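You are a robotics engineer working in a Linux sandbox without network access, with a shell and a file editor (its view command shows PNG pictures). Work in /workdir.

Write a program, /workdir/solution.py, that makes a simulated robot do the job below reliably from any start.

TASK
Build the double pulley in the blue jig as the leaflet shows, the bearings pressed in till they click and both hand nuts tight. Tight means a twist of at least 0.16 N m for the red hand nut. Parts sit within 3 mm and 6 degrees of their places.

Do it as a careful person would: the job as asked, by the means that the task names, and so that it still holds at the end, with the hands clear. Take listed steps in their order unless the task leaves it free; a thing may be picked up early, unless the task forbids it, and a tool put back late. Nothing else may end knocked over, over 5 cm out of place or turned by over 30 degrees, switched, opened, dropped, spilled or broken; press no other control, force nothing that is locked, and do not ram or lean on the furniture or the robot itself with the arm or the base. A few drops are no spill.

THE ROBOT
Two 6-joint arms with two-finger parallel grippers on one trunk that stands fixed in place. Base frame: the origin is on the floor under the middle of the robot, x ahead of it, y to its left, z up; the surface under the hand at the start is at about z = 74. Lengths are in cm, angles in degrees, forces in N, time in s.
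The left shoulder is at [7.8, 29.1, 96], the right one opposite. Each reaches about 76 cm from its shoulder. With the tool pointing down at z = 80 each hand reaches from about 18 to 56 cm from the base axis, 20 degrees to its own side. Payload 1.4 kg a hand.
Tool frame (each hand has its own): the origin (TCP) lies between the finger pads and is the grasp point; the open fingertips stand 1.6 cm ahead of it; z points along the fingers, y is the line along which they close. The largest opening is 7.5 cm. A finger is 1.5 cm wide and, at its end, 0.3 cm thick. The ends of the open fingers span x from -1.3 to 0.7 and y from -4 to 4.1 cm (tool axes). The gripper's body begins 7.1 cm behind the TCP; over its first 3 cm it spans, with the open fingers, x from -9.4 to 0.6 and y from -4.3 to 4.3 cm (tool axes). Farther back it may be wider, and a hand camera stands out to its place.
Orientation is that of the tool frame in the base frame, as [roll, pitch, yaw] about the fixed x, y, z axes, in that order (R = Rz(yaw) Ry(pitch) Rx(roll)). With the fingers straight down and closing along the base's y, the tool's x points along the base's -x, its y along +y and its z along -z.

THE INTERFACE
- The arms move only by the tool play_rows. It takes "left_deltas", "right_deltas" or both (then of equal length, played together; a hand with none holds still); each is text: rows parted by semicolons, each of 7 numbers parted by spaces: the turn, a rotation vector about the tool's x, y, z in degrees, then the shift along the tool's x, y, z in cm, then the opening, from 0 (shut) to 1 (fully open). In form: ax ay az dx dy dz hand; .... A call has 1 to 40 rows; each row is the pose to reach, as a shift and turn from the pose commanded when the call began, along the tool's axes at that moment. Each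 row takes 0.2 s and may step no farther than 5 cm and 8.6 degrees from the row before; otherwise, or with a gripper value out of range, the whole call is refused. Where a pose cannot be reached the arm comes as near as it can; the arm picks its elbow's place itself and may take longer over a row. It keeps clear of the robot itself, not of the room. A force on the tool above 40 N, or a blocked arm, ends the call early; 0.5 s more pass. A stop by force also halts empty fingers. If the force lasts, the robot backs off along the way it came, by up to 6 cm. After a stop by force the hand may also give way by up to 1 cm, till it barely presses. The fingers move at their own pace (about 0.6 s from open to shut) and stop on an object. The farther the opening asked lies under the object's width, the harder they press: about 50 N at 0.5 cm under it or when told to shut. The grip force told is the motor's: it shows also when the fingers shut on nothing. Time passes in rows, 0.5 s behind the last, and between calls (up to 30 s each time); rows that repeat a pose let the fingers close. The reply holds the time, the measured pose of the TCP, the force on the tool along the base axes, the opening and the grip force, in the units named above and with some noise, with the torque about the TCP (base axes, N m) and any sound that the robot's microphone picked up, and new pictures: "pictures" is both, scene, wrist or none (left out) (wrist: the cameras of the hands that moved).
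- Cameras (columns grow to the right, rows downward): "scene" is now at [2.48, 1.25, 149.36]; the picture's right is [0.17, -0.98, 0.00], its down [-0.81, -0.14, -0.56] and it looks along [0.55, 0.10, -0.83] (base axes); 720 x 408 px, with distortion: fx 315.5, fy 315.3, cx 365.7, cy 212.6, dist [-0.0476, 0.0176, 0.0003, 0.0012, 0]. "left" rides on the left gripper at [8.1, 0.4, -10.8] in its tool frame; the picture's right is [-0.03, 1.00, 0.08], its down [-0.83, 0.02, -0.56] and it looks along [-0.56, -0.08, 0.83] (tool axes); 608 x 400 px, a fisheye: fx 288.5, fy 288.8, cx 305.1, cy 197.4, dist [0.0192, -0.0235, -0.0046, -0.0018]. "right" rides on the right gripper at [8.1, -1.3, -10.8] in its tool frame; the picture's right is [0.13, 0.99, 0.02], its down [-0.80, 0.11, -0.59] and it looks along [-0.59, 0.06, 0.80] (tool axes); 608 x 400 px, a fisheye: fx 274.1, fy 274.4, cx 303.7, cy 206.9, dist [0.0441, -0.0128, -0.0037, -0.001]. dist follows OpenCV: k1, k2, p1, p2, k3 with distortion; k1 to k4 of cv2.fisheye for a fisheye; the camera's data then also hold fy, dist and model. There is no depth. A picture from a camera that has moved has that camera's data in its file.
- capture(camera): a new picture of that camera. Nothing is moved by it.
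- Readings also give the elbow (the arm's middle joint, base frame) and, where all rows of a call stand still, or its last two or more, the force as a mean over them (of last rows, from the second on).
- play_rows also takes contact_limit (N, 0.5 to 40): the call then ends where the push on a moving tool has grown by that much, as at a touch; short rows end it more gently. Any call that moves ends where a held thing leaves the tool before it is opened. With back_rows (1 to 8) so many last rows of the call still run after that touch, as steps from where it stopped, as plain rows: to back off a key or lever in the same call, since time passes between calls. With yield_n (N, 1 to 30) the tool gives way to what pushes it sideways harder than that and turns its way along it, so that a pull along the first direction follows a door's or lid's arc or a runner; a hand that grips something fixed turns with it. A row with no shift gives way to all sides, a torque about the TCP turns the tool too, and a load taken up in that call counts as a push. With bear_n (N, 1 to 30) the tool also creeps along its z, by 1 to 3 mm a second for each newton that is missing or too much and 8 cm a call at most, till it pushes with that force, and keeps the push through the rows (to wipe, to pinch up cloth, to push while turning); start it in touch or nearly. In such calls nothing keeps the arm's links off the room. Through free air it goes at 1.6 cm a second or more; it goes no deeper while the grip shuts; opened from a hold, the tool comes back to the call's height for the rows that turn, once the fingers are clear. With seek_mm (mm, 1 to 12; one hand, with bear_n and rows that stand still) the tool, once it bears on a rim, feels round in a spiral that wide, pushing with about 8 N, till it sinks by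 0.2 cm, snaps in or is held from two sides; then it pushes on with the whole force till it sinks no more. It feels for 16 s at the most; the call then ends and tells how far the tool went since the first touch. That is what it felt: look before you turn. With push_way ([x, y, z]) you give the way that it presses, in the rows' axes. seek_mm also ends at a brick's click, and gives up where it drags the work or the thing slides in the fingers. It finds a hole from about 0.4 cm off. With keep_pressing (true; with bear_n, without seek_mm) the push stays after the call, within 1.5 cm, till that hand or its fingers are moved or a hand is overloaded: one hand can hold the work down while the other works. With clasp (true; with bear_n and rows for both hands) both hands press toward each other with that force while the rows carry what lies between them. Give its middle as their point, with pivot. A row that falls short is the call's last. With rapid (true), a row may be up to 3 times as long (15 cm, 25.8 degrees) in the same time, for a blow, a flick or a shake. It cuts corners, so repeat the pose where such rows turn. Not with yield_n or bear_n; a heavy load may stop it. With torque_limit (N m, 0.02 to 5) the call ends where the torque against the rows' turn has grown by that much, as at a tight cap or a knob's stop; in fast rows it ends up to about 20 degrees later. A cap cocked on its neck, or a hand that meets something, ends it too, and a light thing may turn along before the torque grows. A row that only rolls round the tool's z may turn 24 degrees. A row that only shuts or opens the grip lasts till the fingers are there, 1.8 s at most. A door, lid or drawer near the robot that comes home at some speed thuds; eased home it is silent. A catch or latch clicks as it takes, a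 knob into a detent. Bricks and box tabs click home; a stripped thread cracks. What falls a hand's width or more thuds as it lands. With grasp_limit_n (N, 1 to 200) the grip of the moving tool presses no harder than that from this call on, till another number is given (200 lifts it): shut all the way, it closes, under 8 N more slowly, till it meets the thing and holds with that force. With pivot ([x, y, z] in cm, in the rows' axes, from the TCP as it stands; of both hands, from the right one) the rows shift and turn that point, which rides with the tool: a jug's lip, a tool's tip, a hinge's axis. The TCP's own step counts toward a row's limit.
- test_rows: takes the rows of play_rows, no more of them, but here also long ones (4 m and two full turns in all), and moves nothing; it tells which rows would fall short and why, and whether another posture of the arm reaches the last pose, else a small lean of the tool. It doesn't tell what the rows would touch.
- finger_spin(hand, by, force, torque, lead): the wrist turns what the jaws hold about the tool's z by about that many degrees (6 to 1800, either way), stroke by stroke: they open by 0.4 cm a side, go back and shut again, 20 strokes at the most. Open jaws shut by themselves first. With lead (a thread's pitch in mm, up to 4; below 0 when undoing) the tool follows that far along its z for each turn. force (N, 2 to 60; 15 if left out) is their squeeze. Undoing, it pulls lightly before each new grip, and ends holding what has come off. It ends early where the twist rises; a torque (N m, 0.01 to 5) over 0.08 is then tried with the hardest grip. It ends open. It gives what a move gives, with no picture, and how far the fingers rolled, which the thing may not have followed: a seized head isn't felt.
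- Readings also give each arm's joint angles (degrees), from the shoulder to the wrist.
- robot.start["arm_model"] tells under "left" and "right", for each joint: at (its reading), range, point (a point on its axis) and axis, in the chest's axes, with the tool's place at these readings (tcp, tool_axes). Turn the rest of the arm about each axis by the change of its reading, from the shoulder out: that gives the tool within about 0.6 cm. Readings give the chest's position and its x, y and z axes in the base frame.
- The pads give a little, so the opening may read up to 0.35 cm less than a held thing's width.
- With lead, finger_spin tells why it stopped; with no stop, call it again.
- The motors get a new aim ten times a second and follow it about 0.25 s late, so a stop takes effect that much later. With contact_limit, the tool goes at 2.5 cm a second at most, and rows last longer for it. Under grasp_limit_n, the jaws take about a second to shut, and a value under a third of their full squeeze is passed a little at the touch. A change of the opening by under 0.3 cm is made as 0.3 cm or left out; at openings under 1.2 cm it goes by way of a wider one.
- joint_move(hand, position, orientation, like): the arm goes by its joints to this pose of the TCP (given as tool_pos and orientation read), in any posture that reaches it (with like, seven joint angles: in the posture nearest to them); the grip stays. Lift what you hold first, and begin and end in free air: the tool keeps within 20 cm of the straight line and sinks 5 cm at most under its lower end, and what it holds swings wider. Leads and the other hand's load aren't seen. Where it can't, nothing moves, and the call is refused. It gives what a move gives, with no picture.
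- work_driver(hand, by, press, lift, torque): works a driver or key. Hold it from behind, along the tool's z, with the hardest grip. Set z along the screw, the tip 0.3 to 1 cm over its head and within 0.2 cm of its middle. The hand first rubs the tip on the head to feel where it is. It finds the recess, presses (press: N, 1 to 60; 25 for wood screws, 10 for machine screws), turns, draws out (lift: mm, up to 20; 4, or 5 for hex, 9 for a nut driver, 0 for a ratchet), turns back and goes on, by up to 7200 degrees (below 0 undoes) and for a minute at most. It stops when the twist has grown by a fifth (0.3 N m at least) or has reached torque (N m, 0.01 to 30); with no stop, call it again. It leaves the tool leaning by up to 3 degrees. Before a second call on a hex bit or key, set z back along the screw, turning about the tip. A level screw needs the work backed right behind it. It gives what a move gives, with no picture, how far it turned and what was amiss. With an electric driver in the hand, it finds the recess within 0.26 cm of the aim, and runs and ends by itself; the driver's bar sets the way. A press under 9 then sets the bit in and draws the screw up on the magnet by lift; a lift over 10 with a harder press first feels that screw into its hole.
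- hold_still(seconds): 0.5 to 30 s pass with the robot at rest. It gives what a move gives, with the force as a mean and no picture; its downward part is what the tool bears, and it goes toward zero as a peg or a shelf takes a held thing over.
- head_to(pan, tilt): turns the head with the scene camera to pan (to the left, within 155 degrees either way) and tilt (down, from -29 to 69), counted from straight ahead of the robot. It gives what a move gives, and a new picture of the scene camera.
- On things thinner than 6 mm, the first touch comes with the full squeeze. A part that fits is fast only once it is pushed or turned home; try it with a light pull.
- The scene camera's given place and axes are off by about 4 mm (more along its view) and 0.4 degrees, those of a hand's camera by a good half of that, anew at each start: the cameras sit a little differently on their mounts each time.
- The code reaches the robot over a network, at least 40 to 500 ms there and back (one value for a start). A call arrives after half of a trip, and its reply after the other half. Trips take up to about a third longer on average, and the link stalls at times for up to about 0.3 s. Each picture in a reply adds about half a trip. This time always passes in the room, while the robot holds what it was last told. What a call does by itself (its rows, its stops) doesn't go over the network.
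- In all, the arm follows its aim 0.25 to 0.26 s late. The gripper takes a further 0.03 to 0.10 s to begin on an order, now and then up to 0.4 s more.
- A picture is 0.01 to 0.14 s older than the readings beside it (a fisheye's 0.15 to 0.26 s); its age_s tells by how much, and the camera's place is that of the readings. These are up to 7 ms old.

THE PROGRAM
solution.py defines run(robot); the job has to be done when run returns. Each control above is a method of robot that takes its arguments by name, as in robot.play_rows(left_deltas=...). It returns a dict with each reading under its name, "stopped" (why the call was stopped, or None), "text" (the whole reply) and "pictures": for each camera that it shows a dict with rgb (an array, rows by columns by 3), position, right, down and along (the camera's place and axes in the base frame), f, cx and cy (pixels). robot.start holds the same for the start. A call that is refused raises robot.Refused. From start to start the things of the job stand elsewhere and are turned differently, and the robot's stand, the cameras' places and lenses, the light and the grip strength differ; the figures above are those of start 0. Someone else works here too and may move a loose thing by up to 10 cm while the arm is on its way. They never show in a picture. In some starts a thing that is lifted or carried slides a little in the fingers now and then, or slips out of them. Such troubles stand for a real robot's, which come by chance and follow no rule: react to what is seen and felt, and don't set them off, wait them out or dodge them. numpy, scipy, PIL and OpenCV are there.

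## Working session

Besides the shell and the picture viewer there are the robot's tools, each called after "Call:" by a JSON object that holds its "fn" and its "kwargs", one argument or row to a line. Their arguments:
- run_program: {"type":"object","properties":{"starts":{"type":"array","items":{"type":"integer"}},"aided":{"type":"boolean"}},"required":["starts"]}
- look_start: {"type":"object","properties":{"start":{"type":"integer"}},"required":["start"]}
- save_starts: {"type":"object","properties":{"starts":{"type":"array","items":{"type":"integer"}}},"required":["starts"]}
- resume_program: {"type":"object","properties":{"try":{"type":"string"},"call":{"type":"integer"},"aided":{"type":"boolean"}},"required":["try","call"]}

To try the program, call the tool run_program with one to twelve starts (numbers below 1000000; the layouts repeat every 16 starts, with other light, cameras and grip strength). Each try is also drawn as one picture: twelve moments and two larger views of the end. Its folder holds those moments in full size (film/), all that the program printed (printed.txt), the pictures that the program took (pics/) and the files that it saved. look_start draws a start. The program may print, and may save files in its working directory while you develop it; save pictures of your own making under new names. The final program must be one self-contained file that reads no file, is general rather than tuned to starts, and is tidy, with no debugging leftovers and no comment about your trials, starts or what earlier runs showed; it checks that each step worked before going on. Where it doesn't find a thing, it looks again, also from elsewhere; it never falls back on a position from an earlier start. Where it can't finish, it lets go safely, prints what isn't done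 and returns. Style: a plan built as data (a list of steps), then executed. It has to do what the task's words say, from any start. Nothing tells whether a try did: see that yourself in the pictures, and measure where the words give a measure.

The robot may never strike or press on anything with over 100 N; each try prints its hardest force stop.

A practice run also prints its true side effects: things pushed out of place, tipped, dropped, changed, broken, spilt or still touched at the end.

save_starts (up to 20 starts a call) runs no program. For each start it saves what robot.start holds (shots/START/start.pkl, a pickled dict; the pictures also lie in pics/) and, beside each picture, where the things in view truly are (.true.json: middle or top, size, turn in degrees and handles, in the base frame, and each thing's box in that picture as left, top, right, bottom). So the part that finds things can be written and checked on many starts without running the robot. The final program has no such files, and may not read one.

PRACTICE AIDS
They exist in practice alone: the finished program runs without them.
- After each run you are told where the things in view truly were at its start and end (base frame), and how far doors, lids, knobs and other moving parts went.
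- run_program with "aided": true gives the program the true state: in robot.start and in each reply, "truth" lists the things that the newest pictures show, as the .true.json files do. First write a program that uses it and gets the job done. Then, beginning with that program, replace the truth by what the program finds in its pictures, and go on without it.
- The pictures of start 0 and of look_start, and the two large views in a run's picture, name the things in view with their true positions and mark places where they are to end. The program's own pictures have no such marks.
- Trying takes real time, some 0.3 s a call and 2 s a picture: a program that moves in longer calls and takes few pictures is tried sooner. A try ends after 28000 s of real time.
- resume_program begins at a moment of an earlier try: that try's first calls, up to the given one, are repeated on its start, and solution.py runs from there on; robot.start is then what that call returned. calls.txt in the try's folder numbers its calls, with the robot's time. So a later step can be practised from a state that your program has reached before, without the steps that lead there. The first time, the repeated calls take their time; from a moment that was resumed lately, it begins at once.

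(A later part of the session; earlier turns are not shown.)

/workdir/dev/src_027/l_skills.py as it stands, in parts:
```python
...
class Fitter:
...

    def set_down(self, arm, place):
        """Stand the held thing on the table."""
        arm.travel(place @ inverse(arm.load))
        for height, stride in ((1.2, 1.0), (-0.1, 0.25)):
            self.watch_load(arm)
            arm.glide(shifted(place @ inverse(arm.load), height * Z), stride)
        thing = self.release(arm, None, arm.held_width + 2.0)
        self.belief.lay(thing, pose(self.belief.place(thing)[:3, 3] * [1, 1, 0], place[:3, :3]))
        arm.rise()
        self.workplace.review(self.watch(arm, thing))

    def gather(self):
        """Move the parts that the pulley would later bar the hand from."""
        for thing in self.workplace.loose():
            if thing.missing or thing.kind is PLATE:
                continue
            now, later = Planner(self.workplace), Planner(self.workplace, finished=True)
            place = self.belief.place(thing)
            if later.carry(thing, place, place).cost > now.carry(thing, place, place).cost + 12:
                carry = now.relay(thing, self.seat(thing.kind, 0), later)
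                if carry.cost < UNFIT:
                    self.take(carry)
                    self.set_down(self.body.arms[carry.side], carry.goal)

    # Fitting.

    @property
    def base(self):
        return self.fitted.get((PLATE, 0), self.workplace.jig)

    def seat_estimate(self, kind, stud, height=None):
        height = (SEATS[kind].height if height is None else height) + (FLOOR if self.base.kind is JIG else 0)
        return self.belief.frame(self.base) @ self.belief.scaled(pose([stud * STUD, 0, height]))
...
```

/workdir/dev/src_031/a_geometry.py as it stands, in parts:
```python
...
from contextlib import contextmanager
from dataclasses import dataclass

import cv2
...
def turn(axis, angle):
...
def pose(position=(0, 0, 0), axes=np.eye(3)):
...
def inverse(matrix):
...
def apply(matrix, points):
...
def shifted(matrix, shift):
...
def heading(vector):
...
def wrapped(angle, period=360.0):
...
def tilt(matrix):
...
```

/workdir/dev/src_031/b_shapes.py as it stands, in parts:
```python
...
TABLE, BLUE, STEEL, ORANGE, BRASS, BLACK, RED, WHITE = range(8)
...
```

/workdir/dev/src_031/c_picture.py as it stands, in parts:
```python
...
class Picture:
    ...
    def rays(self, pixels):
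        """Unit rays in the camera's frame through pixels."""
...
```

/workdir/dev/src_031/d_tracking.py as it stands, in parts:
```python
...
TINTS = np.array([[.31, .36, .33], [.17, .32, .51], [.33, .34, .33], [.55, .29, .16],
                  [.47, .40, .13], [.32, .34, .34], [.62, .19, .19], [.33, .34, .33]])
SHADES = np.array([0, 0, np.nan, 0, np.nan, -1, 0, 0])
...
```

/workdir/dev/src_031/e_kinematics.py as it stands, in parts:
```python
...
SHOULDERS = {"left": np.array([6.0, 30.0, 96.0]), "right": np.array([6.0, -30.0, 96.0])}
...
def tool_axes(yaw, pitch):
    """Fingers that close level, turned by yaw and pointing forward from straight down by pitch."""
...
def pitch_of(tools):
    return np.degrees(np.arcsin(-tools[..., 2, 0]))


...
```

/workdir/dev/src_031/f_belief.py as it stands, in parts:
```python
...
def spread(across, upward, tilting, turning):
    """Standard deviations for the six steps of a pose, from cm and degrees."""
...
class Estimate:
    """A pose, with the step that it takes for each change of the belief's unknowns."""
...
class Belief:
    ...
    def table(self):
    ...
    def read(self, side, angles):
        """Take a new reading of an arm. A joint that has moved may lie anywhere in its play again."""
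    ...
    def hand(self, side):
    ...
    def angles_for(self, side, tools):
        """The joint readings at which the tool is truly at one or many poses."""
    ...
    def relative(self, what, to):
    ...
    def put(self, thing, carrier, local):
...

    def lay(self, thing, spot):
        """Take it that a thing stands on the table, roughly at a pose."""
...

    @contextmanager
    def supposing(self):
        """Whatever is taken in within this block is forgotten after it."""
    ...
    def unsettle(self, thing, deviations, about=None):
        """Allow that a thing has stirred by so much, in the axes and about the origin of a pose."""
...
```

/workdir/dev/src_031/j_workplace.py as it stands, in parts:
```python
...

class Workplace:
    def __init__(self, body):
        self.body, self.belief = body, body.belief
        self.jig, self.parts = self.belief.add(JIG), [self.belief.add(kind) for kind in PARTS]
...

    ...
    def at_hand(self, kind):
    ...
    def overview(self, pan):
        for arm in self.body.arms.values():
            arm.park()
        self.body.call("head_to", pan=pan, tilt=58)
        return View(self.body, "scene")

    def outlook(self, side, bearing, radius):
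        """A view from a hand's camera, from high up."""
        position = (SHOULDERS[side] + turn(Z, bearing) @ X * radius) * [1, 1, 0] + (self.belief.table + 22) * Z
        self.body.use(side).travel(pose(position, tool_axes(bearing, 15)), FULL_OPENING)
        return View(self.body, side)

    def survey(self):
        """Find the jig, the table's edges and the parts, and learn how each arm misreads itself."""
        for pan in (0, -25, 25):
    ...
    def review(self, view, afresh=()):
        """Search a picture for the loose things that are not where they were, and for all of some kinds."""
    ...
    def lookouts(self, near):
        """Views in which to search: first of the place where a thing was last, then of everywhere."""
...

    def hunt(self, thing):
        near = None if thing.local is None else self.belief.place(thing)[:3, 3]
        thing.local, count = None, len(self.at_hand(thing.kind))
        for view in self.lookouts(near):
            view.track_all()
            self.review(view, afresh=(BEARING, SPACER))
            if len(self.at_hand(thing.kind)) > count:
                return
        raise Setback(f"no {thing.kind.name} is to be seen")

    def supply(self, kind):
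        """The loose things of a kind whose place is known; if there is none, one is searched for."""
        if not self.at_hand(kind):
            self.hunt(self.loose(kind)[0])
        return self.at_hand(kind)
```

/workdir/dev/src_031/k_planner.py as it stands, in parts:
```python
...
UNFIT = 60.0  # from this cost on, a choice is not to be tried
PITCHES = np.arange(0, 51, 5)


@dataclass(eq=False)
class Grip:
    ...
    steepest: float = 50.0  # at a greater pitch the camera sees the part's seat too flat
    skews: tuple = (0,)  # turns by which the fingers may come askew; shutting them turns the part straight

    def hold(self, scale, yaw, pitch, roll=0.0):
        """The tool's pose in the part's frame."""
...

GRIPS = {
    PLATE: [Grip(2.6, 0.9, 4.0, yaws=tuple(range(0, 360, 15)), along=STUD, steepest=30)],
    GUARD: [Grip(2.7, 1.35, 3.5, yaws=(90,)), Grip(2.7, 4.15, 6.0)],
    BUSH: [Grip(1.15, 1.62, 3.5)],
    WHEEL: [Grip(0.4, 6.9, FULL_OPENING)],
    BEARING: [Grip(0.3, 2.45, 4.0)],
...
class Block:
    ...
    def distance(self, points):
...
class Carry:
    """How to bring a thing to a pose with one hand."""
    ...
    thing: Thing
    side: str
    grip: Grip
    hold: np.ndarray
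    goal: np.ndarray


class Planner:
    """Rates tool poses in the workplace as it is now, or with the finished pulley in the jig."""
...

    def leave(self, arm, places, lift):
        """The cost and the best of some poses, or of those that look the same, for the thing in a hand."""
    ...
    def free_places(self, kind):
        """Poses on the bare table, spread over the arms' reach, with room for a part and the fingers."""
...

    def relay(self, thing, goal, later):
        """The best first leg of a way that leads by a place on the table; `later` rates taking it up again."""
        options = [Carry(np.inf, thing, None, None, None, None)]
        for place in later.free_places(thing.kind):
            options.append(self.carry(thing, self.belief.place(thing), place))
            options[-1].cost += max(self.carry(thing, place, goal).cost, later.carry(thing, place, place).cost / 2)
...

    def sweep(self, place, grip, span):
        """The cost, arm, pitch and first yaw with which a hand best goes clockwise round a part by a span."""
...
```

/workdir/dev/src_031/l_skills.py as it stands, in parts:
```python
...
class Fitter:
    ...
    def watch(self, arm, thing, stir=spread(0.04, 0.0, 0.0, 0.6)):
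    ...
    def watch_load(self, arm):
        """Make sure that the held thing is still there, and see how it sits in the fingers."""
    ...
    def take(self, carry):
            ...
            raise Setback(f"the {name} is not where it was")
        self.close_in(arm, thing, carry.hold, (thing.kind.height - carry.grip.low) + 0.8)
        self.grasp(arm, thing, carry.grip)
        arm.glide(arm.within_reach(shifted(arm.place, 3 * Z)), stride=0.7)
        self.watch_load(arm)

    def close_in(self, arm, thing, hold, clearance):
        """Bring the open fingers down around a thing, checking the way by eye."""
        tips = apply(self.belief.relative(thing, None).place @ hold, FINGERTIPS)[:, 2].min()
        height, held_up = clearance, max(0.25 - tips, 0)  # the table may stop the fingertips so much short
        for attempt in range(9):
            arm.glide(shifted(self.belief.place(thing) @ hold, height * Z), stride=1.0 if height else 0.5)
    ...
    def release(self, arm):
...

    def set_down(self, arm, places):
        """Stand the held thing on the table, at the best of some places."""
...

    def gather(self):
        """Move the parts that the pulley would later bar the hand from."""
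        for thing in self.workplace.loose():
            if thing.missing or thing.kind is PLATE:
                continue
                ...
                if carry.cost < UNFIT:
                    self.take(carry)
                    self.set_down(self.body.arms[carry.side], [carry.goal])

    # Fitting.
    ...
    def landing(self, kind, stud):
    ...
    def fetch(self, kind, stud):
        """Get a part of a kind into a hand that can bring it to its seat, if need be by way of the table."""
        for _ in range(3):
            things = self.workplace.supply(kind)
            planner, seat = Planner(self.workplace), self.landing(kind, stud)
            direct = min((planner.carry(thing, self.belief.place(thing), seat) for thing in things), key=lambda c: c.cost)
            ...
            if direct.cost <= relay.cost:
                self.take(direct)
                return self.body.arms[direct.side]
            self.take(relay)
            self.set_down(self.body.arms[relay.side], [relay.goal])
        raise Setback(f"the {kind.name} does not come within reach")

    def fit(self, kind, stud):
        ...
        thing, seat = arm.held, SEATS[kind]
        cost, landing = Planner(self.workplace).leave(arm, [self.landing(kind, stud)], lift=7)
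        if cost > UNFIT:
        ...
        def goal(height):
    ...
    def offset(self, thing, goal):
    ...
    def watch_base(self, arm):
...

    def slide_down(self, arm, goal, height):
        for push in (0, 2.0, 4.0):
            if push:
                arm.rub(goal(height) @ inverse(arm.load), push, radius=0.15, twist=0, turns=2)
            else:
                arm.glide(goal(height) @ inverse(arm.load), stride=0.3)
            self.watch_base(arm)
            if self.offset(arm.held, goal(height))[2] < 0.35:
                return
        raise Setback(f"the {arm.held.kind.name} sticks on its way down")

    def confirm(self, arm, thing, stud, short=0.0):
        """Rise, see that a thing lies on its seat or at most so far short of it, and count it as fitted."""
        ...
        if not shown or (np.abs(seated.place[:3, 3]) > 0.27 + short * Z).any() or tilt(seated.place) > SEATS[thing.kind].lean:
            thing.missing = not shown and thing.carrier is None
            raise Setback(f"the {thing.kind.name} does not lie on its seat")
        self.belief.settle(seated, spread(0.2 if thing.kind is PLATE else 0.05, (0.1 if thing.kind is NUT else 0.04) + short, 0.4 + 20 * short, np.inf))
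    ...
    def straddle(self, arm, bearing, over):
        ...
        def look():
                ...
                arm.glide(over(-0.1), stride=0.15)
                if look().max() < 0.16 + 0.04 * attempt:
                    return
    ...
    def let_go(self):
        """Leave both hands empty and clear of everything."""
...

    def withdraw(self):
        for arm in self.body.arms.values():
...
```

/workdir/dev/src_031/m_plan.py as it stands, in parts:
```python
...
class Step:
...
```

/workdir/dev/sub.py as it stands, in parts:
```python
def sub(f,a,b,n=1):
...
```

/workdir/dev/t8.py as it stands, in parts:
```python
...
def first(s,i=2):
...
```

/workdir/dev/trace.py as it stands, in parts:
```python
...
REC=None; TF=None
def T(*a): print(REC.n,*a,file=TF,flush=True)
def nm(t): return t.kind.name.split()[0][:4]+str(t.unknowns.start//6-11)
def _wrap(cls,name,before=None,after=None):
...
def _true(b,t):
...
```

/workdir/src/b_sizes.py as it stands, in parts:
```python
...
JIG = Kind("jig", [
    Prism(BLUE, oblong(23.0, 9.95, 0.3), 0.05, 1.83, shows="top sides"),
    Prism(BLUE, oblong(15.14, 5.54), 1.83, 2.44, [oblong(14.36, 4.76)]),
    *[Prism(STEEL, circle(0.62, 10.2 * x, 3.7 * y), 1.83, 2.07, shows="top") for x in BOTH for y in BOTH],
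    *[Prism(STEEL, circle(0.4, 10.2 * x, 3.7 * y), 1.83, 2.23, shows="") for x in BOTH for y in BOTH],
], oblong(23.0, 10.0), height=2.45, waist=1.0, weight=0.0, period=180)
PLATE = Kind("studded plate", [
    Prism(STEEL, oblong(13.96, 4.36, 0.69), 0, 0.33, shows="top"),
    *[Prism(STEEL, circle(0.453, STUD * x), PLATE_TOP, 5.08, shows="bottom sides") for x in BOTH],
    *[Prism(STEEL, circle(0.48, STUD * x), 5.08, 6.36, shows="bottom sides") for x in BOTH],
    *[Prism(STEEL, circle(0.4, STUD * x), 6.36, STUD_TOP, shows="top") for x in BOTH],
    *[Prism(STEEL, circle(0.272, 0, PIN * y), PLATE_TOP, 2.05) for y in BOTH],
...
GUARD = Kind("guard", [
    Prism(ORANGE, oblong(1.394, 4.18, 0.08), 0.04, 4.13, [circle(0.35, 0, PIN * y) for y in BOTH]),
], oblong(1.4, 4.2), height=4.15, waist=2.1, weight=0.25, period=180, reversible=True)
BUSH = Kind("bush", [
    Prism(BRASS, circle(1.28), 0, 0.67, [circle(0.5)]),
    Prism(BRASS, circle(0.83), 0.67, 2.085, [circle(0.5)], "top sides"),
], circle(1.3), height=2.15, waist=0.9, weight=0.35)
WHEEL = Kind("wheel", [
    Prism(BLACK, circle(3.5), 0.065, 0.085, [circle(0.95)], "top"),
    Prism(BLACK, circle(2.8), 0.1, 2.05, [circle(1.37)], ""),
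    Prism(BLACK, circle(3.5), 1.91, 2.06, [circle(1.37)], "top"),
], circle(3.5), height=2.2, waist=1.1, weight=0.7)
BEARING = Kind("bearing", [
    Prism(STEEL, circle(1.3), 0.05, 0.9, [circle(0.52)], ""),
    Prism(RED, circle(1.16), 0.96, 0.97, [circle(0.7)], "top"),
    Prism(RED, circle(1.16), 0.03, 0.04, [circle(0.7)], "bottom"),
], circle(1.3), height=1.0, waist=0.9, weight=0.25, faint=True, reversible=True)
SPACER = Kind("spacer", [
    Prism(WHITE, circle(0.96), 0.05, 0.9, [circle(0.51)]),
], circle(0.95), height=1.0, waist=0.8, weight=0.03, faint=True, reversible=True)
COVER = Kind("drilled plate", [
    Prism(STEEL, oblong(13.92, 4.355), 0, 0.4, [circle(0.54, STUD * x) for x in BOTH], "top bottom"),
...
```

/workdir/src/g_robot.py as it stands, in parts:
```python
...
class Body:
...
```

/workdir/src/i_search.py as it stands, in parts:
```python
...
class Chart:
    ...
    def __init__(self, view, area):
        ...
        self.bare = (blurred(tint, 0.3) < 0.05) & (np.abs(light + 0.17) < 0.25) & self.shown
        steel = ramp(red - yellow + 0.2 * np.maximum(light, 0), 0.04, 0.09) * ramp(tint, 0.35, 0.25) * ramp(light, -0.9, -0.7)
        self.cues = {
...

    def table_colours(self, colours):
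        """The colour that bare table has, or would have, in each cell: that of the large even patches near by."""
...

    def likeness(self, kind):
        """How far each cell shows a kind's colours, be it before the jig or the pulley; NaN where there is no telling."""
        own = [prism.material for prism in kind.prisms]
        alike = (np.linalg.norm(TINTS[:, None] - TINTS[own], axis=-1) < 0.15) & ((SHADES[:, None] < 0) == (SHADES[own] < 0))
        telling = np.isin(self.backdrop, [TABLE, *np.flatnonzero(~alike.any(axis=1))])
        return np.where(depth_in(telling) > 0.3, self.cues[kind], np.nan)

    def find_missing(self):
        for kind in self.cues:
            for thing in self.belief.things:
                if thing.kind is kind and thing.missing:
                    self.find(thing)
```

View /workdir/dev/v0.png

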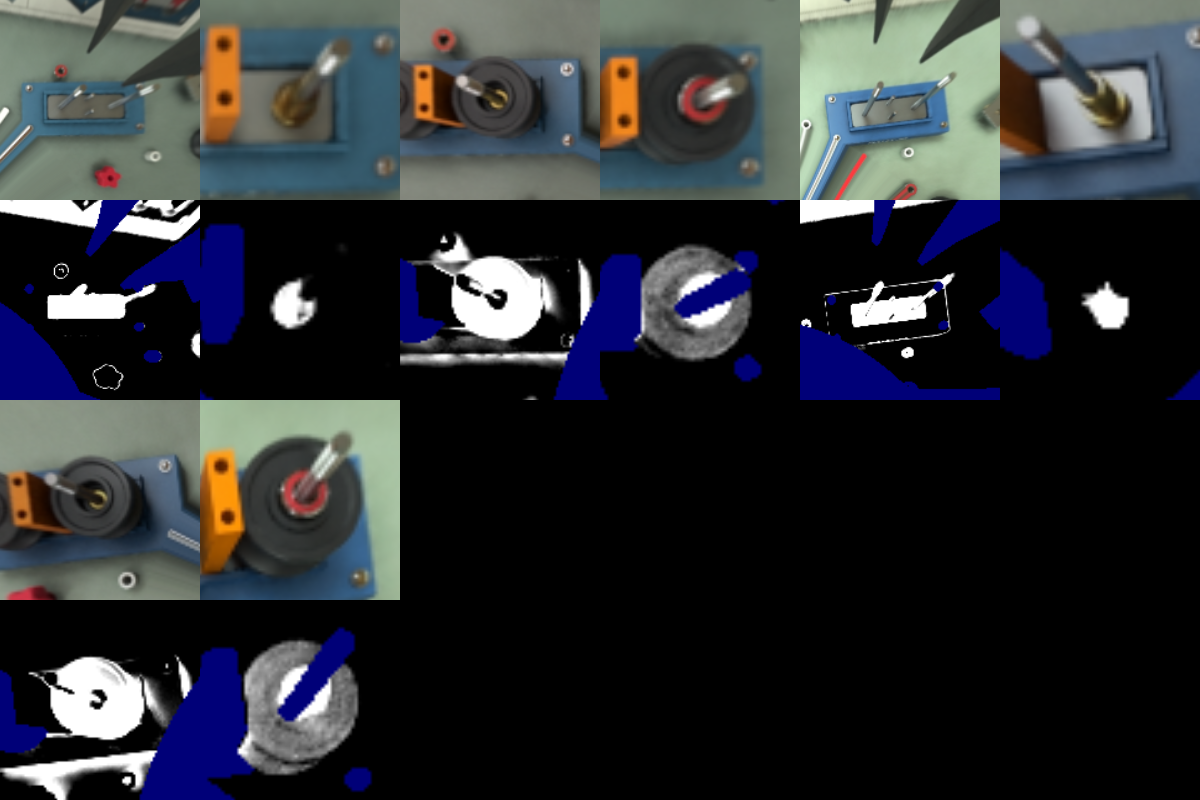

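```bash
cd /workdir/dev && python3 - <<'E'
from sub import sub
s=open('/workdir/src/i_search.py').read()
a=s.index("        steel = ramp(red - yellow"); b=s.index("    def table_colours")
s=s[:a]+'''        dark = ramp(light, -0.2, -0.45) * ramp(tint, 0.35, 0.25)
        grey = ramp(red - yellow + 0.2 * np.maximum(light, 0), 0.04, 0.09) * ramp(tint, 0.35, 0.25)
        steel = grey * ramp(light, -0.9, -0.7)
        self.hues = {
            BLUE: ramp(-red - yellow, 0.15, 0.4),
            RED: ramp(red - 0.3 * yellow, 0.25, 0.6),
            ORANGE: ramp(red, 0.15, 0.35) * ramp(yellow, 0.0, 0.15),
            BRASS: ramp(yellow, 0.06, 0.2) * ramp(red - yellow, 0.15, 0.0),
            BLACK: dark * grey, STEEL: steel, WHITE: steel,
        }
        self.cues = {
            JIG: self.hues[BLUE], WHEEL: dark, NUT: self.hues[RED], GUARD: self.hues[ORANGE],
            PLATE: steel, COVER: steel, BUSH: self.hues[BRASS],
            BEARING: ramp(red, 0.03, 0.15) * ramp(blurred(red - yellow, 0.6), -0.02, 0.03),
            SPACER: ramp(np.maximum(light + red - yellow, np.abs(light - blurred(light, 1))), 0.04, 0.15) * ramp(tint, 0.3, 0.15),
        }

'''+s[b:]
a=s.index("    def likeness"); b=s.index("    def find_missing")
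s=s[:a]+s[b:].rstrip('\n')+'''

    def likeness(self, kind):
        """How far each cell shows a kind's materials, be it before the jig or the pulley; NaN where there is no telling."""
        own = [prism.material for prism in kind.prisms]
        alike = (np.linalg.norm(TINTS[:, None] - TINTS[own], axis=-1) < 0.15) & ((SHADES[:, None] < 0) == (SHADES[own] < 0))
        telling = np.isin(self.backdrop, [TABLE, *np.flatnonzero(~alike.any(axis=1))])
        unchanged = sum(self.hues[material] * (depth_in(self.backdrop != material) < 0.5) for material in (BLUE, BLACK))
        likeness = np.max([self.hues[material] for material in own], axis=0) * np.maximum(1 - unchanged, 0)
        return np.where(depth_in(telling) > 0.3, likeness, np.nan)

    def blobs(self, kind):
        """The few points at which something unknown has a kind's colours and about its size."""
        likeness, size = np.nan_to_num(self.likeness(kind)), min(kind.reach, 2.5)
        scores = (blurred(likeness, 0.5 * size) - blurred(likeness, 1.5 * size)) * (self.area | (self.backdrop > TABLE))
        for _ in range(2):
            cell = np.unravel_index(scores.argmax(), scores.shape)
            if scores[cell] > 0.2:
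                yield apply(self.eye, self.rays[cell] * (self.distance[cell] - 0.7 * size))
            scores[np.linalg.norm(GROUND - GROUND[cell], axis=-1) < 2 + kind.reach] = 0

    def read_off(self, values, points, hidden):
        """Of values for the cells, those before which points show; `hidden` for points behind a known thing."""
        eye = self.eye[:3, 3]
        cell = cells(eye + (points - eye) * (eye[2] - self.belief.table) / np.maximum(eye[2] - points[..., 2:], 1))
        return np.where(np.linalg.norm(points - eye, axis=-1) < self.distance[cell] + 0.3, values[cell], hidden)


def lying_poses(kind, point, charts, scale):
    """Poses near a point, any way up, at which a kind lies within its colours in several charts; the best first."""
    likenesses = [blurred(np.nan_to_num(chart.likeness(kind), nan=0.3), 0.25 + 0.05 * kind.reach) for chart in charts]
    rims, random, count = (kind.rims - kind.middle) * scale, np.random.default_rng(0), 80
    middles, axes = np.tile(point, (count, 1)), Rotation.from_quat(random.normal(size=(count, 4))).as_matrix()
    scores = np.zeros(count)
    for stride in np.geomspace(1.0, 0.05, 250):
        steps = stride * random.normal(size=(2, count, 3))
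        moved, turned = middles + steps[0], Rotation.from_rotvec(steps[1] / 2).as_matrix() @ axes
        points = moved[:, None] + rims @ turned.transpose(0, 2, 1)
        trial = np.mean([chart.read_off(likeness, points, 0.25) for chart, likeness in zip(charts, likenesses)], axis=(0, 2))
        better = trial > scores
        scores[better], middles[better], axes[better] = trial[better], moved[better], turned[better]
    return [pose(middles[index], axes[index]) @ pose(-kind.middle * scale) for index in np.argsort(-scores)]


'''
open('/workdir/src/i_search.py','w').write(s)

s=open('/workdir/src/j_workplace.py').read()
a=s.index("    def hunt(self, thing):"); b=s.index("    def supply")
s=s[:a]+'''    def hunt(self, thing):
        """Find a thing again, wherever and however it lies."""
        near = None if thing.local is None else self.belief.place(thing)[:3, 3]
        thing.local, thing.missing, examined = None, True, []
        for index, view in enumerate(self.lookouts(near)):
            view.track_all()
            points = list(Chart(view, self.area).blobs(thing.kind))
            self.review(view, afresh=(BEARING, SPACER) if index > 2 else ())
            if not thing.missing:
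                points.insert(0, apply(self.belief.place(thing), thing.kind.middle))
            for point in points:
                if all(np.linalg.norm(point - other) > 2 for other in examined):
                    examined.append(point)
                    if self.examine(thing, point):
                        return
                thing.local, thing.missing = None, True
        raise Setback(f"no {thing.kind.name} is to be seen")

    def examine(self, thing, point):
        """Look at a point closely from several sides. Returns whether a thing is there, and takes in how it lies."""
        kind, belief, thing.local, thing.missing = thing.kind, self.belief, None, True
        side, tools = Planner(self).viewpoints(point, kind)
        if not tools:
            return False
        arm, views = self.body.use(side), []
        for tool in tools:
            arm.travel(tool, FULL_OPENING)
            arm.glide(tool, stride=1.0)
            views.append(View(self.body, side))
            views[-1].track_all()
            views[-1].keep()
        places = lying_poses(kind, point, [Chart(view, self.area) for view in views], belief.scale)[:24]
        places.append(pose(point * [1, 1, 0] + belief.table * Z))
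        for count in (5, 1):
            trials = sorted((self.trial(thing, place, views) for place in places), key=lambda trial: -trial[0])[:count]
            places = [place for _, place in trials]
            places += [overturned(kind, place, belief.scale) for place in places]
        if trials[0][0] < 0.4:
            return False
        place = inverse(belief.place(None)) @ (min(places, key=tilt) if kind.reversible else places[0])
        if tilt(place) < 12 and place[2, 3] < 0.4:
            belief.lay(thing, pose(place[:3, 3] * [1, 1, 0], turn(Z, heading(place[:3, 0]))))
        else:
            belief.toss(thing, place, 4)
        views[-1].kept, thing.missing = None, False
        views[-1].track(thing)
        return True

    def trial(self, thing, place, views):
        """How well a thing shows in several views once it is fitted near a pose, and its fitted pose."""
        with self.belief.supposing():
            self.belief.toss(thing, inverse(self.belief.place(None)) @ place, 20 / (1 + thing.kind.reach / 2))
            for view in views:
                self.belief.unsettle(thing, spread(0.12, 0.08, 0.3, 0.3))
                view.track(thing)
            sightings = [view.seen[thing] for view in views if view.seen[thing]]
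            quality = sum(seen.quality * seen.count for seen in sightings) / (sum(seen.count for seen in sightings) + 40)
            return quality, self.belief.place(thing)

    def strays(self):
        """The loose things that lie askew, or on the jig."""
        def astray(place):
            on_jig = (np.abs(apply(inverse(self.belief.place(self.jig)), place[:3, 3])[:2]) < JIG.outline.max(axis=0)).all()
            return tilt(place) > 8 or on_jig
        return [thing for thing in self.at_hand(None) if astray(self.belief.place(thing))]

'''+s[b:]
open('/workdir/src/j_workplace.py','w').write(s)
sub('src/j_workplace.py','''

class Workplace:''','''

def overturned(kind, place, scale):
    return place @ pose(kind.height * scale * Z, turn(X, 180))


class Workplace:''')
sub('src/f_belief.py','''    @contextmanager''','''    def toss(self, thing, place, angle):
        """Take it that a thing lies roughly at a pose over the table, which may be off by about an angle any way."""
        self.put(thing, None, Estimate(place))
        self.unsettle(thing, spread(0.3, 0.3, angle, angle), pose(apply(self.place(thing), thing.kind.middle)))

    @contextmanager''')

# planner
s=open('/workdir/src/k_planner.py').read()
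a=s.index("    def leave("); b=s.index("    def relay(")
s=s[:a]+'''    def leave(self, arm, place, lift):
        """The cost and the best of the poses that look the same as a given one, for the thing in a hand."""
        places = np.array([place @ pose(axes=turn(Z, yaw)) for yaw in range(0, 360, arm.held.kind.period or 10)])
        costs = self.costs(arm.side, places @ inverse(arm.load), arm.grip.gap, lift)
        return costs.min(), places[costs.argmin()]

    def free_points(self, kind):
        """Points on the bare table, spread over the arms' reach, with room for a part and the fingers."""
        points = GROUND[::6, ::6] + (self.belief.table + 0.5) * Z
        room = np.min([depth_in(self.workplace.area)[::6, ::6], *(block.distance(points) for block in self.blocks)], axis=0)
        merit = np.minimum(room - kind.reach, 4) - np.linalg.norm((points[..., :2] - [38, 0]) / [15, 30], axis=-1)
        merit[room < min(kind.reach + 1, room.max())] = -np.inf
        for _ in range(10):
            point = points[np.unravel_index(merit.argmax(), merit.shape)]
            if np.isfinite(merit.max()):
                yield point - 0.5 * Z
            merit[np.linalg.norm(points - point, axis=-1) < 7] = -np.inf

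'''+s[b:]
s=s.replace('''        for place in later.free_places(thing.kind):
''','''        for point, yaw in itertools.product(later.free_points(thing.kind), range(0, thing.kind.period or 1, 30)):
            place = pose(point, turn(Z, yaw))
''')
s=s.replace('''    def sweep(''','''    def righting(self, thing):
        """The best way to take a thing that lies askew, so that the hand can then turn it toward upright."""
        kind, place, options = thing.kind, self.belief.place(thing), []
        for side, grip in itertools.product(SHOULDERS, GRIPS[kind]):
            yaws = {sum(turns) % 360 for turns in itertools.product(grip.yaws, range(0, 360, kind.period or 10), (0, 180))}
            spot = np.array([grip.along, 0, grip.low + 0.55]) * self.belief.scale
            holds = np.array([pose(spot, tool_axes(yaw, pitch)) for yaw in yaws for pitch in range(-180, 180, 4)]) @ pose(-PINCH)
            holds = holds[(place @ holds)[:, 2, 2] < -0.6]
            if len(holds):
                lean = np.abs(pitch_of(holds) - np.clip(pitch_of(holds), *LOW_PITCHES)) - max(tilt(place) - np.ptp(LOW_PITCHES), 0)
                costs = self.costs(side, place @ holds, grip.gap, lift=2.5) / 2 + 0.3 * np.maximum(lean, 0)
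                loose = replace(grip, skews=(0,), leeway=max(grip.width / 5, 0.5))
                options.append(Carry(costs.min(), thing, side, loose, holds[costs.argmin()], place))
        return min(options, key=lambda option: option.cost, default=Carry(np.inf, thing))

    def resting(self, arm):
        """The best pose in which to lay the held thing on the table, as nearly upright as the hand can turn it."""
        kind, load, scale = arm.held.kind, arm.load, self.belief.scale
        pitch = np.clip(pitch_of(inverse(load)), *LOW_PITCHES)
        again = sum(LOW_PITCHES) - pitch if abs(pitch_of(inverse(load)) - pitch) > 30 else pitch
        axes, options = tool_axes(0, pitch), []
        lowest = (np.vstack([apply(load, kind.rims * scale), FINGERTIPS]) @ axes[2]).min()
        tool = pose(-(axes @ apply(load, kind.middle * scale)) * [1, 1, 0] - lowest * Z, axes)
        retake = pose(tool[:3, 3], tool_axes(0, again))
        for point in self.free_points(kind):
            spots = np.array([pose(point, turn(Z, yaw)) for yaw in range(0, 360, 15)])
            costs = sum(self.costs(arm.side, spots @ each, arm.grip.gap, lift=2.5) for each in (tool, retake))
            options.append((costs.min() + 0.3 * len(options), spots[costs.argmin()] @ tool @ load))
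        return min(options, key=lambda option: option[0])[1]

    def viewpoints(self, point, kind):
        """An arm, and tool poses from which its camera sees a thing at a point from near by and from different sides."""
        yaws, stances = np.arange(0, 360, 15), [(20, 0, 4), (20, 0, 8), (30, 7, 5), (35, 14, 7)]
        tools = np.array([[pose(point, turn(Z, yaw)) @ pose([-back, 0, kind.reach + up], tool_axes(0, pitch))
                           for pitch, back, up in stances] for yaw in yaws])
        side, chosen = min(SHOULDERS, key=lambda side: np.linalg.norm(point - SHOULDERS[side])), []
        costs = self.costs(side, tools, FULL_OPENING, lift=2.5) + 1.5 * np.arange(len(stances))
        while len(chosen) < 3 and costs.min() < UNFIT:
            best = np.unravel_index(costs.argmin(), costs.shape)
            chosen.append(tools[best])
            costs += 20 * ramp(np.abs(wrapped(yaws - yaws[best[0]])), 60, 0)[:, None]
        return side, chosen

    def sweep(''')
s=s.replace('''    side: str
    grip: Grip
    hold: np.ndarray
    goal: np.ndarray
''','''    side: str = None
    grip: Grip = None
    hold: np.ndarray = None
    goal: np.ndarray = None
''').replace("Carry(np.inf, thing, None, None, None, None)","Carry(np.inf, thing)")
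s=s.replace('''PITCHES = np.arange(0, 51, 5)
''','''PITCHES = np.arange(0, 51, 5)
LOW_PITCHES = (-30, 48)  # between these the hand clears the table while its fingertips touch it
''')
s=s.replace('''turns the part straight
''','''turns the part straight
    leeway: float = 0.35  # how far from the width the shut fingers may stop
''')
open('/workdir/src/k_planner.py','w').write(s)
sub('src/a_geometry.py',"import dataclass\n","import dataclass, replace\n")
sub('src/e_kinematics.py',"np.arcsin(-tools[..., 2, 0])","np.arctan2(-tools[..., 2, 0], -tools[..., 2, 2])")

# skills
f='src/l_skills.py'
sub(f,"self.close_in(arm, thing, carry.hold, (thing.kind.height - carry.grip.low) + 0.8)","self.close_in(arm, thing, carry.hold)")
sub(f,'''        self.watch_load(arm)

    def close_in(self, arm, thing, hold, clearance):''','''        self.watch_load(arm)
        return arm

    def close_in(self, arm, thing, hold):''')
sub(f,'''        tips = apply(self.belief.relative(thing, None).place @ hold, FINGERTIPS)[:, 2].min()
        height, held_up = clearance, max(0.25 - tips, 0)  # the table may stop the fingertips so much short
''','''        place = self.belief.relative(thing, None).place
        tips = apply(place @ hold, FINGERTIPS)[:, 2].min()
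        hold = inverse(place) @ shifted(place @ hold, max(0.1 - tips, 0) * Z)
        held_up = np.clip(0.25 - tips, 0, 0.15)  # the table may stop the fingertips so much short
        height = clearance = apply(place, thing.kind.rims * self.belief.scale)[:, 2].max() - tips + 0.9
''')
s=open('/workdir/'+f).read()
a=s.index("    def set_down("); b=s.index("    def gather(")
s=s[:a]+'''    def set_down(self, arm, place):
        arm.travel(place @ inverse(arm.load))
        for height, stride in ((1.2, 1.0), (-0.1, 0.25)):
            self.watch_load(arm)
            arm.glide(shifted(place @ inverse(arm.load), height * Z), stride)
        self.release(arm)
        arm.rise()

    def move_over(self, carry):
        """Stand a thing at another place on the table."""
        arm, thing = self.take(carry), carry.thing
        _, place = Planner(self.workplace).leave(arm, carry.goal, lift=2.5)
        self.set_down(arm, place)
        self.belief.lay(thing, pose(self.belief.place(thing)[:3, 3] * [1, 1, 0], place[:3, :3]))
        self.workplace.review(self.watch(arm, thing))

    def stand_up_strays(self):
        """Bring whatever has fallen back upright on the table. From upside down, that takes two turns."""
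        for _ in range(5):
            strays = self.workplace.strays()
            if not strays:
                return
            carry = Planner(self.workplace).righting(strays[0])
            if carry.cost > UNFIT:
                carry.thing.missing = True
                raise Setback(f"no hand can get at the fallen {carry.thing.kind.name}")
            self.take(carry)
            self.let_go()
        if self.workplace.strays():
            raise Setback("a fallen part does not stand up")

'''+s[b:]
a=s.index("        for arm in self.body.arms.values():\n            if self.holds(arm):"); b=s.index("    def withdraw(")
s=s[:a]+'''        for arm in self.body.arms.values():
            thing = arm.held
            if self.holds(arm):
                self.set_down(arm, Planner(self.workplace).resting(arm))
            elif thing:
                self.release(arm)
            elif not arm.gap:
                arm.open(arm.opening + 2)
            arm.rise()
            if thing:
                self.workplace.hunt(thing)

'''+s[b:]
open('/workdir/'+f,'w').write(s)
sub(f,'''                    self.take(carry)
                    self.set_down(self.body.arms[carry.side], [carry.goal])
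''','''                    self.move_over(carry)
''')
sub(f,'''            things = self.workplace.supply(kind)
''','''            self.stand_up_strays()
            things = self.workplace.supply(kind)
            if self.workplace.strays():
                continue
''')
sub(f,'''                self.take(direct)
                return self.body.arms[direct.side]
            self.take(relay)
            self.set_down(self.body.arms[relay.side], [relay.goal])
''','''                return self.take(direct)
            self.move_over(relay)
''')
sub(f,"by way of the table.\"\"\"\n        for _ in range(3):","by way of the table.\"\"\"\n        for _ in range(4):")
sub(f,"leave(arm, [self.landing(kind, stud)], lift=7)","leave(arm, self.landing(kind, stud), lift=7)")
sub(f,'''        """Move the parts that the pulley would later bar the hand from."""
''','''        """Move the parts that the pulley would later bar the hand from."""
        self.stand_up_strays()
''')
sub(f,"if look().max() < 0.16 + 0.04 * attempt:","if (look() / [1, 1, 2]).max() < 0.16 + 0.04 * attempt:")
s=open('/workdir/'+f).read()
a=s.index("    def slide_down("); b=s.index("    def confirm(")
s=s[:a]+'''    def slide_down(self, arm, goal, height):
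        """Lower the held thing along its pin. If it binds because the fingers hold it askew, it will sink once they open."""
        arm.glide(goal(height) @ inverse(arm.load), stride=0.3)
        for push in (2.0, 4.0):
            self.watch_base(arm)
            short = self.offset(arm.held, goal(height))[2]
            if short < 0.35:
                return
            arm.rub(goal(height + short - 0.35) @ inverse(arm.load), push, radius=0.15, twist=0, turns=2)

'''+s[b:]
open('/workdir/'+f,'w').write(s)
sub(f,"            thing.missing = not shown and thing.carrier is None\n","            thing.missing = thing.carrier is None\n")

# trace
open('/workdir/dev/trace.py','a').write('''_wrap(Workplace,'examine',before=lambda w,t,p:(T('  examine',nm(t),p),TRIALS.clear()),after=lambda r,w,t,p:T('  examined',r,*[f'{q:.2f}/t{tilt(P):.0f}' for q,P in sorted(TRIALS[-10:],key=lambda x:-x[0])[:6]],*([w.belief.relative(t,None).place[:3,3],f't{tilt(w.belief.place(t)):.0f}',_true(w.belief,t)] if r else [])))
TRIALS=[]
_wrap(Workplace,'trial',after=lambda r,*a:TRIALS.append(r))
_lp=lying_poses
def lying_poses(kind,point,charts,scale):
    import copy,types
    b=charts[0].belief; vs=[]
    for c in charts:
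        v=c.view; vs.append(dict(camera=v.camera,picture={**vars(v.picture),'rgb':v.picture.rgb.astype(np.float16)},mount=v.mount,kept=v.kept.place,opening=v.arm.opening))
    B={**vars(b),'things':[(t.kind.name,t.unknowns,t.local,b.things.index(t.carrier) if isinstance(t.carrier,Thing) else t.carrier,t.missing) for t in b.things]}
    pickle.dump((kind.name,point,vs,B,np.packbits(charts[0].area),REC.log[-1][2].get('truth')),open(f'ex{REC.n}.pkl','wb'))
    return _lp(kind,point,charts,scale)
_wrap(Planner,'resting',after=lambda r,p,a:T(f"  resting {r[:3,3]} t{tilt(r):.0f} pitch {pitch_of(r@inverse(a.load)):.0f}",p.belief.angles_for(a.side,r@inverse(a.load)).round().astype(int)))
''')
open('/workdir/dev/p_drop.py','w').write('''

def _drop(f,kind,done):
    f.stand_up_strays()
    if done: return
    arm=f.fetch(kind,0); done.append(1); rs=np.random.default_rng(int(abs(f.belief.scale)*1e6)+REC.n)
    P=Planner(f.workplace).resting(arm)@inverse(arm.load); arm.travel(P)
    arm.glide(pose(arm.place[:3,3]-rs.uniform(0,6)*Z,arm.place[:3,:3]@turn(Y,rs.uniform(-25,25))@turn(X,rs.choice([-1,1])*rs.uniform(15,40))),1.0)
    arm.gap=7.5; arm.play([arm.command]*3); arm.gap=0; arm.play([arm.command]*3)
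    raise Setback('test drop')
def build_plan(): return [Step('survey',Fitter.survey)]+[Step('drop '+k.name,_drop,(k,[])) for k in (GUARD,NUT,BUSH,SPACER,NUT,BEARING,WHEEL)]+[Step('end',Fitter.withdraw)]
_co2=carry_out
def carry_out(f,s): _co2(f,s); return True
TRIES=4
''')
E
cd /workdir && dev/build.sh dev/p_drop.py
```

```text
2233 solution.py
```

Call:
{"fn": "run_program", "kwargs": {
  "starts": [4,7,8],
  "aided": true
}}

```text
start 4: the program ran to its end; ended at 1667 s after 692 calls; force stops 0; side effects: pb guard on the floor; picture: runs/032_start4/film.png
truly, at the start (base frame, cm): studded side plate middle [57.5, -10.4, 77.8], turned -157.0 degrees; orange cable guard middle [28.6, -48.7, 76.6], turned -94.0 degrees; drilled side plate middle [44.6, -58.3, 76.1], turned 61.0 degrees; brass bush middle [41.5, -26.6, 75.6], turned 88.0 degrees; black pulley wheel middle [70.6, -26.1, 75.7], turned -55.0 degrees; white spacer middle [42.9, -19.9, 75.1], turned -172.0 degrees; brass bush middle [61.2, -49.7, 75.6], turned 160.0 degrees; black pulley wheel middle [35.8, -45.3, 75.7], turned 123.0 degrees; white spacer middle [47.4, -64.3, 75.1], turned 46.0 degrees; ball bearing middle [49.3, 2.1, 75.1], turned -145.0 degrees; red hand nut middle [30.9, -38.1, 75.8], turned -118.0 degrees; ball bearing middle [41.8, -37.3, 75.1], turned -121.0 degrees; red hand nut middle [62.3, -36.2, 75.8], turned -101.0 degrees; plate rest middle [44.2, -58.4, 75.2], turned -99.0 degrees
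truly, at the end (base frame, cm): studded side plate middle [57.5, -10.4, 77.8], turned -157.0 degrees; drilled side plate middle [44.6, -58.3, 76.1], turned 61.0 degrees; brass bush middle [59.0, 15.1, 75.7], turned 0.0 degrees; black pulley wheel middle [70.6, -26.1, 75.7], turned -55.0 degrees; white spacer middle [43.3, -20.7, 75.1], turned -173.0 degrees; brass bush middle [61.2, -49.7, 75.6], turned 160.0 degrees; black pulley wheel middle [35.8, -45.3, 75.7], turned 123.0 degrees; white spacer middle [47.4, -64.3, 75.1], turned 46.0 degrees; ball bearing middle [49.3, 2.1, 75.1], turned -145.0 degrees; red hand nut middle [47.5, -4.3, 75.8], turned 77.0 degrees; ball bearing middle [41.8, -37.3, 75.1], turned -121.0 degrees; red hand nut middle [62.3, -36.2, 75.8], turned -101.0 degrees; plate rest middle [44.2, -58.4, 75.2], turned -99.0 degrees
To drop guard: test drop.
To drop guard: no guard is to be seen.
To drop hand nut: test drop.
To drop bush: test drop.
To drop bush: the fingers shut to 2.4 cm, which does not suit the bush.
To drop bush: the fingers shut to 2.4 cm, which does not suit the bush.
To drop bush: the fingers do not get round the bush.
To drop spacer: the fingers shut to 2.4 cm, which does not suit the bush.
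To drop spacer: the fingers do not get round the bush.
To drop spacer: the fingers do not get round the bush.
To drop spacer: the fingers shut to 2.4 cm, which does not suit the bush.
To drop hand nut: the fingers do not get round the bush.
To drop hand nut: the fingers do not get round the bush.
To drop hand nut: the fingers do not get round the bush.
To drop hand nut: the fingers do not get round the bush.
To drop bearing: the fingers do not get round the bush.
To drop bearing: the fingers do not get round the bush.
To drop bearing: the fingers do not get round the bush.
To drop bearing: the fingers do not get round the bush.
To drop wheel: the fingers do not get round the bush.
To drop wheel: the fingers do not get round the bush.
To drop wheel: the fingers do not get round the bush.
To drop wheel: the fingers do not get round the bush.
The pulley is built.

start 7: the program ran to its end; ended at 1056 s after 622 calls; force stops 0; side effects: none; picture: runs/032_start7/film.png
truly, at the start (base frame, cm): studded side plate middle [62.7, 10.7, 76.5], turned -59.0 degrees; orange cable guard middle [67.4, 22.1, 75.4], turned 66.0 degrees; drilled side plate middle [56.0, -21.6, 74.6], turned 129.0 degrees; brass bush middle [55.9, 25.9, 74.4], turned 56.0 degrees; black pulley wheel middle [43.3, 30.3, 74.4], turned -55.0 degrees; white spacer middle [51.3, 18.6, 73.8], turned -113.0 degrees; brass bush middle [57.3, -30.6, 74.4], turned 0.0 degrees; black pulley wheel middle [33.5, -8.5, 74.4], turned 180.0 degrees; white spacer middle [45.8, -1.4, 73.8], turned 109.0 degrees; ball bearing middle [38.5, -1.7, 73.8], turned 83.0 degrees; red hand nut middle [43.2, 8.5, 74.5], turned 124.0 degrees; ball bearing middle [63.6, 31.6, 73.8], turned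 133.0 degrees; red hand nut middle [33.1, 11.1, 74.5], turned 51.0 degrees
truly, at the end (base frame, cm): studded side plate middle [62.7, 10.7, 76.5], turned -59.0 degrees; orange cable guard middle [54.3, -13.3, 74.8], turned 39.0 degrees; drilled side plate middle [56.0, -21.6, 74.6], turned 129.0 degrees; brass bush middle [55.9, 25.9, 74.4], turned 56.0 degrees; black pulley wheel middle [43.3, 30.3, 74.4], turned -55.0 degrees; white spacer middle [51.3, 18.6, 73.8], turned -113.0 degrees; brass bush middle [57.3, -30.6, 74.4], turned 0.0 degrees; black pulley wheel middle [33.5, -8.5, 74.4], turned 180.0 degrees; white spacer middle [45.8, -1.4, 73.8], turned 109.0 degrees; ball bearing middle [38.5, -1.7, 73.8], turned 83.0 degrees; red hand nut middle [43.2, 8.5, 74.5], turned 124.0 degrees; ball bearing middle [63.6, 31.6, 73.8], turned 133.0 degrees; red hand nut middle [33.1, 11.1, 74.5], turned 51.0 degrees; yellow weight plate middle [30.7, 82.8, 77.0], turned 7.0 degrees
To drop guard: test drop.
To drop guard: the fingers do not get round the guard.
To drop guard: the fingers do not get round the guard.
To drop guard: the fingers do not get round the guard.
To drop hand nut: the fingers do not get round the guard.
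To drop hand nut: the fingers do not get round the guard.
To drop hand nut: the fingers do not get round the guard.
To drop hand nut: the fingers do not get round the guard.
To drop bush: the fingers do not get round the guard.
To drop bush: the fingers do not get round the guard.
To drop bush: the fingers do not get round the guard.
To drop bush: the fingers do not get round the guard.
To drop spacer: the fingers do not get round the guard.
To drop spacer: the fingers do not get round the guard.
To drop spacer: the fingers do not get round the guard.
To drop spacer: the fingers do not get round the guard.
To drop hand nut: the fingers do not get round the guard.
To drop hand nut: the fingers do not get round the guard.
To drop hand nut: the fingers do not get round the guard.
To drop hand nut: the fingers do not get round the guard.
To drop bearing: the fingers do not get round the guard.
To drop bearing: the fingers do not get round the guard.
To drop bearing: the fingers do not get round the guard.
To drop bearing: the fingers do not get round the guard.
To drop wheel: the fingers do not get round the guard.
To drop wheel: the fingers do not get round the guard.
To drop wheel: the fingers do not get round the guard.
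To drop wheel: the fingers do not get round the guard.
The pulley is built.

start 8: the program ran to its end; ended at 1576 s after 543 calls; force stops 0; side effects: pb bush1 on the floor; picture: runs/032_start8/film.png
truly, at the start (base frame, cm): studded side plate middle [66.7, 33.8, 77.0], turned -128.0 degrees; orange cable guard middle [30.2, -15.1, 75.9], turned -159.0 degrees; drilled side plate middle [60.1, -16.7, 75.4], turned 82.0 degrees; brass bush middle [33.4, 15.8, 75.0], turned -142.0 degrees; black pulley wheel middle [46.8, 42.7, 75.0], turned 137.0 degrees; white spacer middle [35.1, 37.6, 74.5], turned -62.0 degrees; brass bush middle [37.2, -14.2, 75.0], turned 122.0 degrees; black pulley wheel middle [36.6, -21.2, 75.0], turned 63.0 degrees; ball bearing middle [35.5, 28.4, 74.5], turned 117.0 degrees; red hand nut middle [37.0, 3.3, 75.1], turned 159.0 degrees; ball bearing middle [45.5, 15.9, 74.5], turned 85.0 degrees; red hand nut middle [34.2, -4.9, 75.1], turned 68.0 degrees; plate rest middle [60.0, -17.2, 74.6], turned -73.0 degrees
truly, at the end (base frame, cm): studded side plate middle [66.7, 33.8, 77.0], turned -128.0 degrees; orange cable guard middle [41.9, -8.0, 74.7], turned -146.0 degrees; drilled side plate middle [60.1, -16.7, 75.4], turned 82.0 degrees; brass bush middle [33.4, 15.8, 75.0], turned -142.0 degrees; black pulley wheel middle [44.0, 22.6, 75.0], turned 100.0 degrees; white spacer middle [42.8, 1.8, 74.5], turned 5.0 degrees; black pulley wheel middle [36.6, -21.2, 75.0], turned 63.0 degrees; ball bearing middle [35.5, 28.4, 74.5], turned 117.0 degrees; red hand nut middle [41.4, 8.4, 75.1], turned 153.0 degrees; ball bearing middle [36.0, -1.7, 74.5], turned -30.0 degrees; red hand nut middle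 [33.4, -4.1, 75.1], turned 59.0 degrees; yellow weight plate middle [43.8, 87.3, 77.7], turned -3.0 degrees
To drop guard: test drop.
To drop guard: no guard is to be seen.
To drop hand nut: test drop.
To drop hand nut: the hand nut does not show between the fingers.
To drop bush: test drop.
To drop bush: no bush is to be seen.
To drop bush: the hand nut does not show between the fingers.
To drop spacer: test drop.
To drop hand nut: test drop.
To drop bearing: test drop.
To drop wheel: test drop.
The pulley is built.
```

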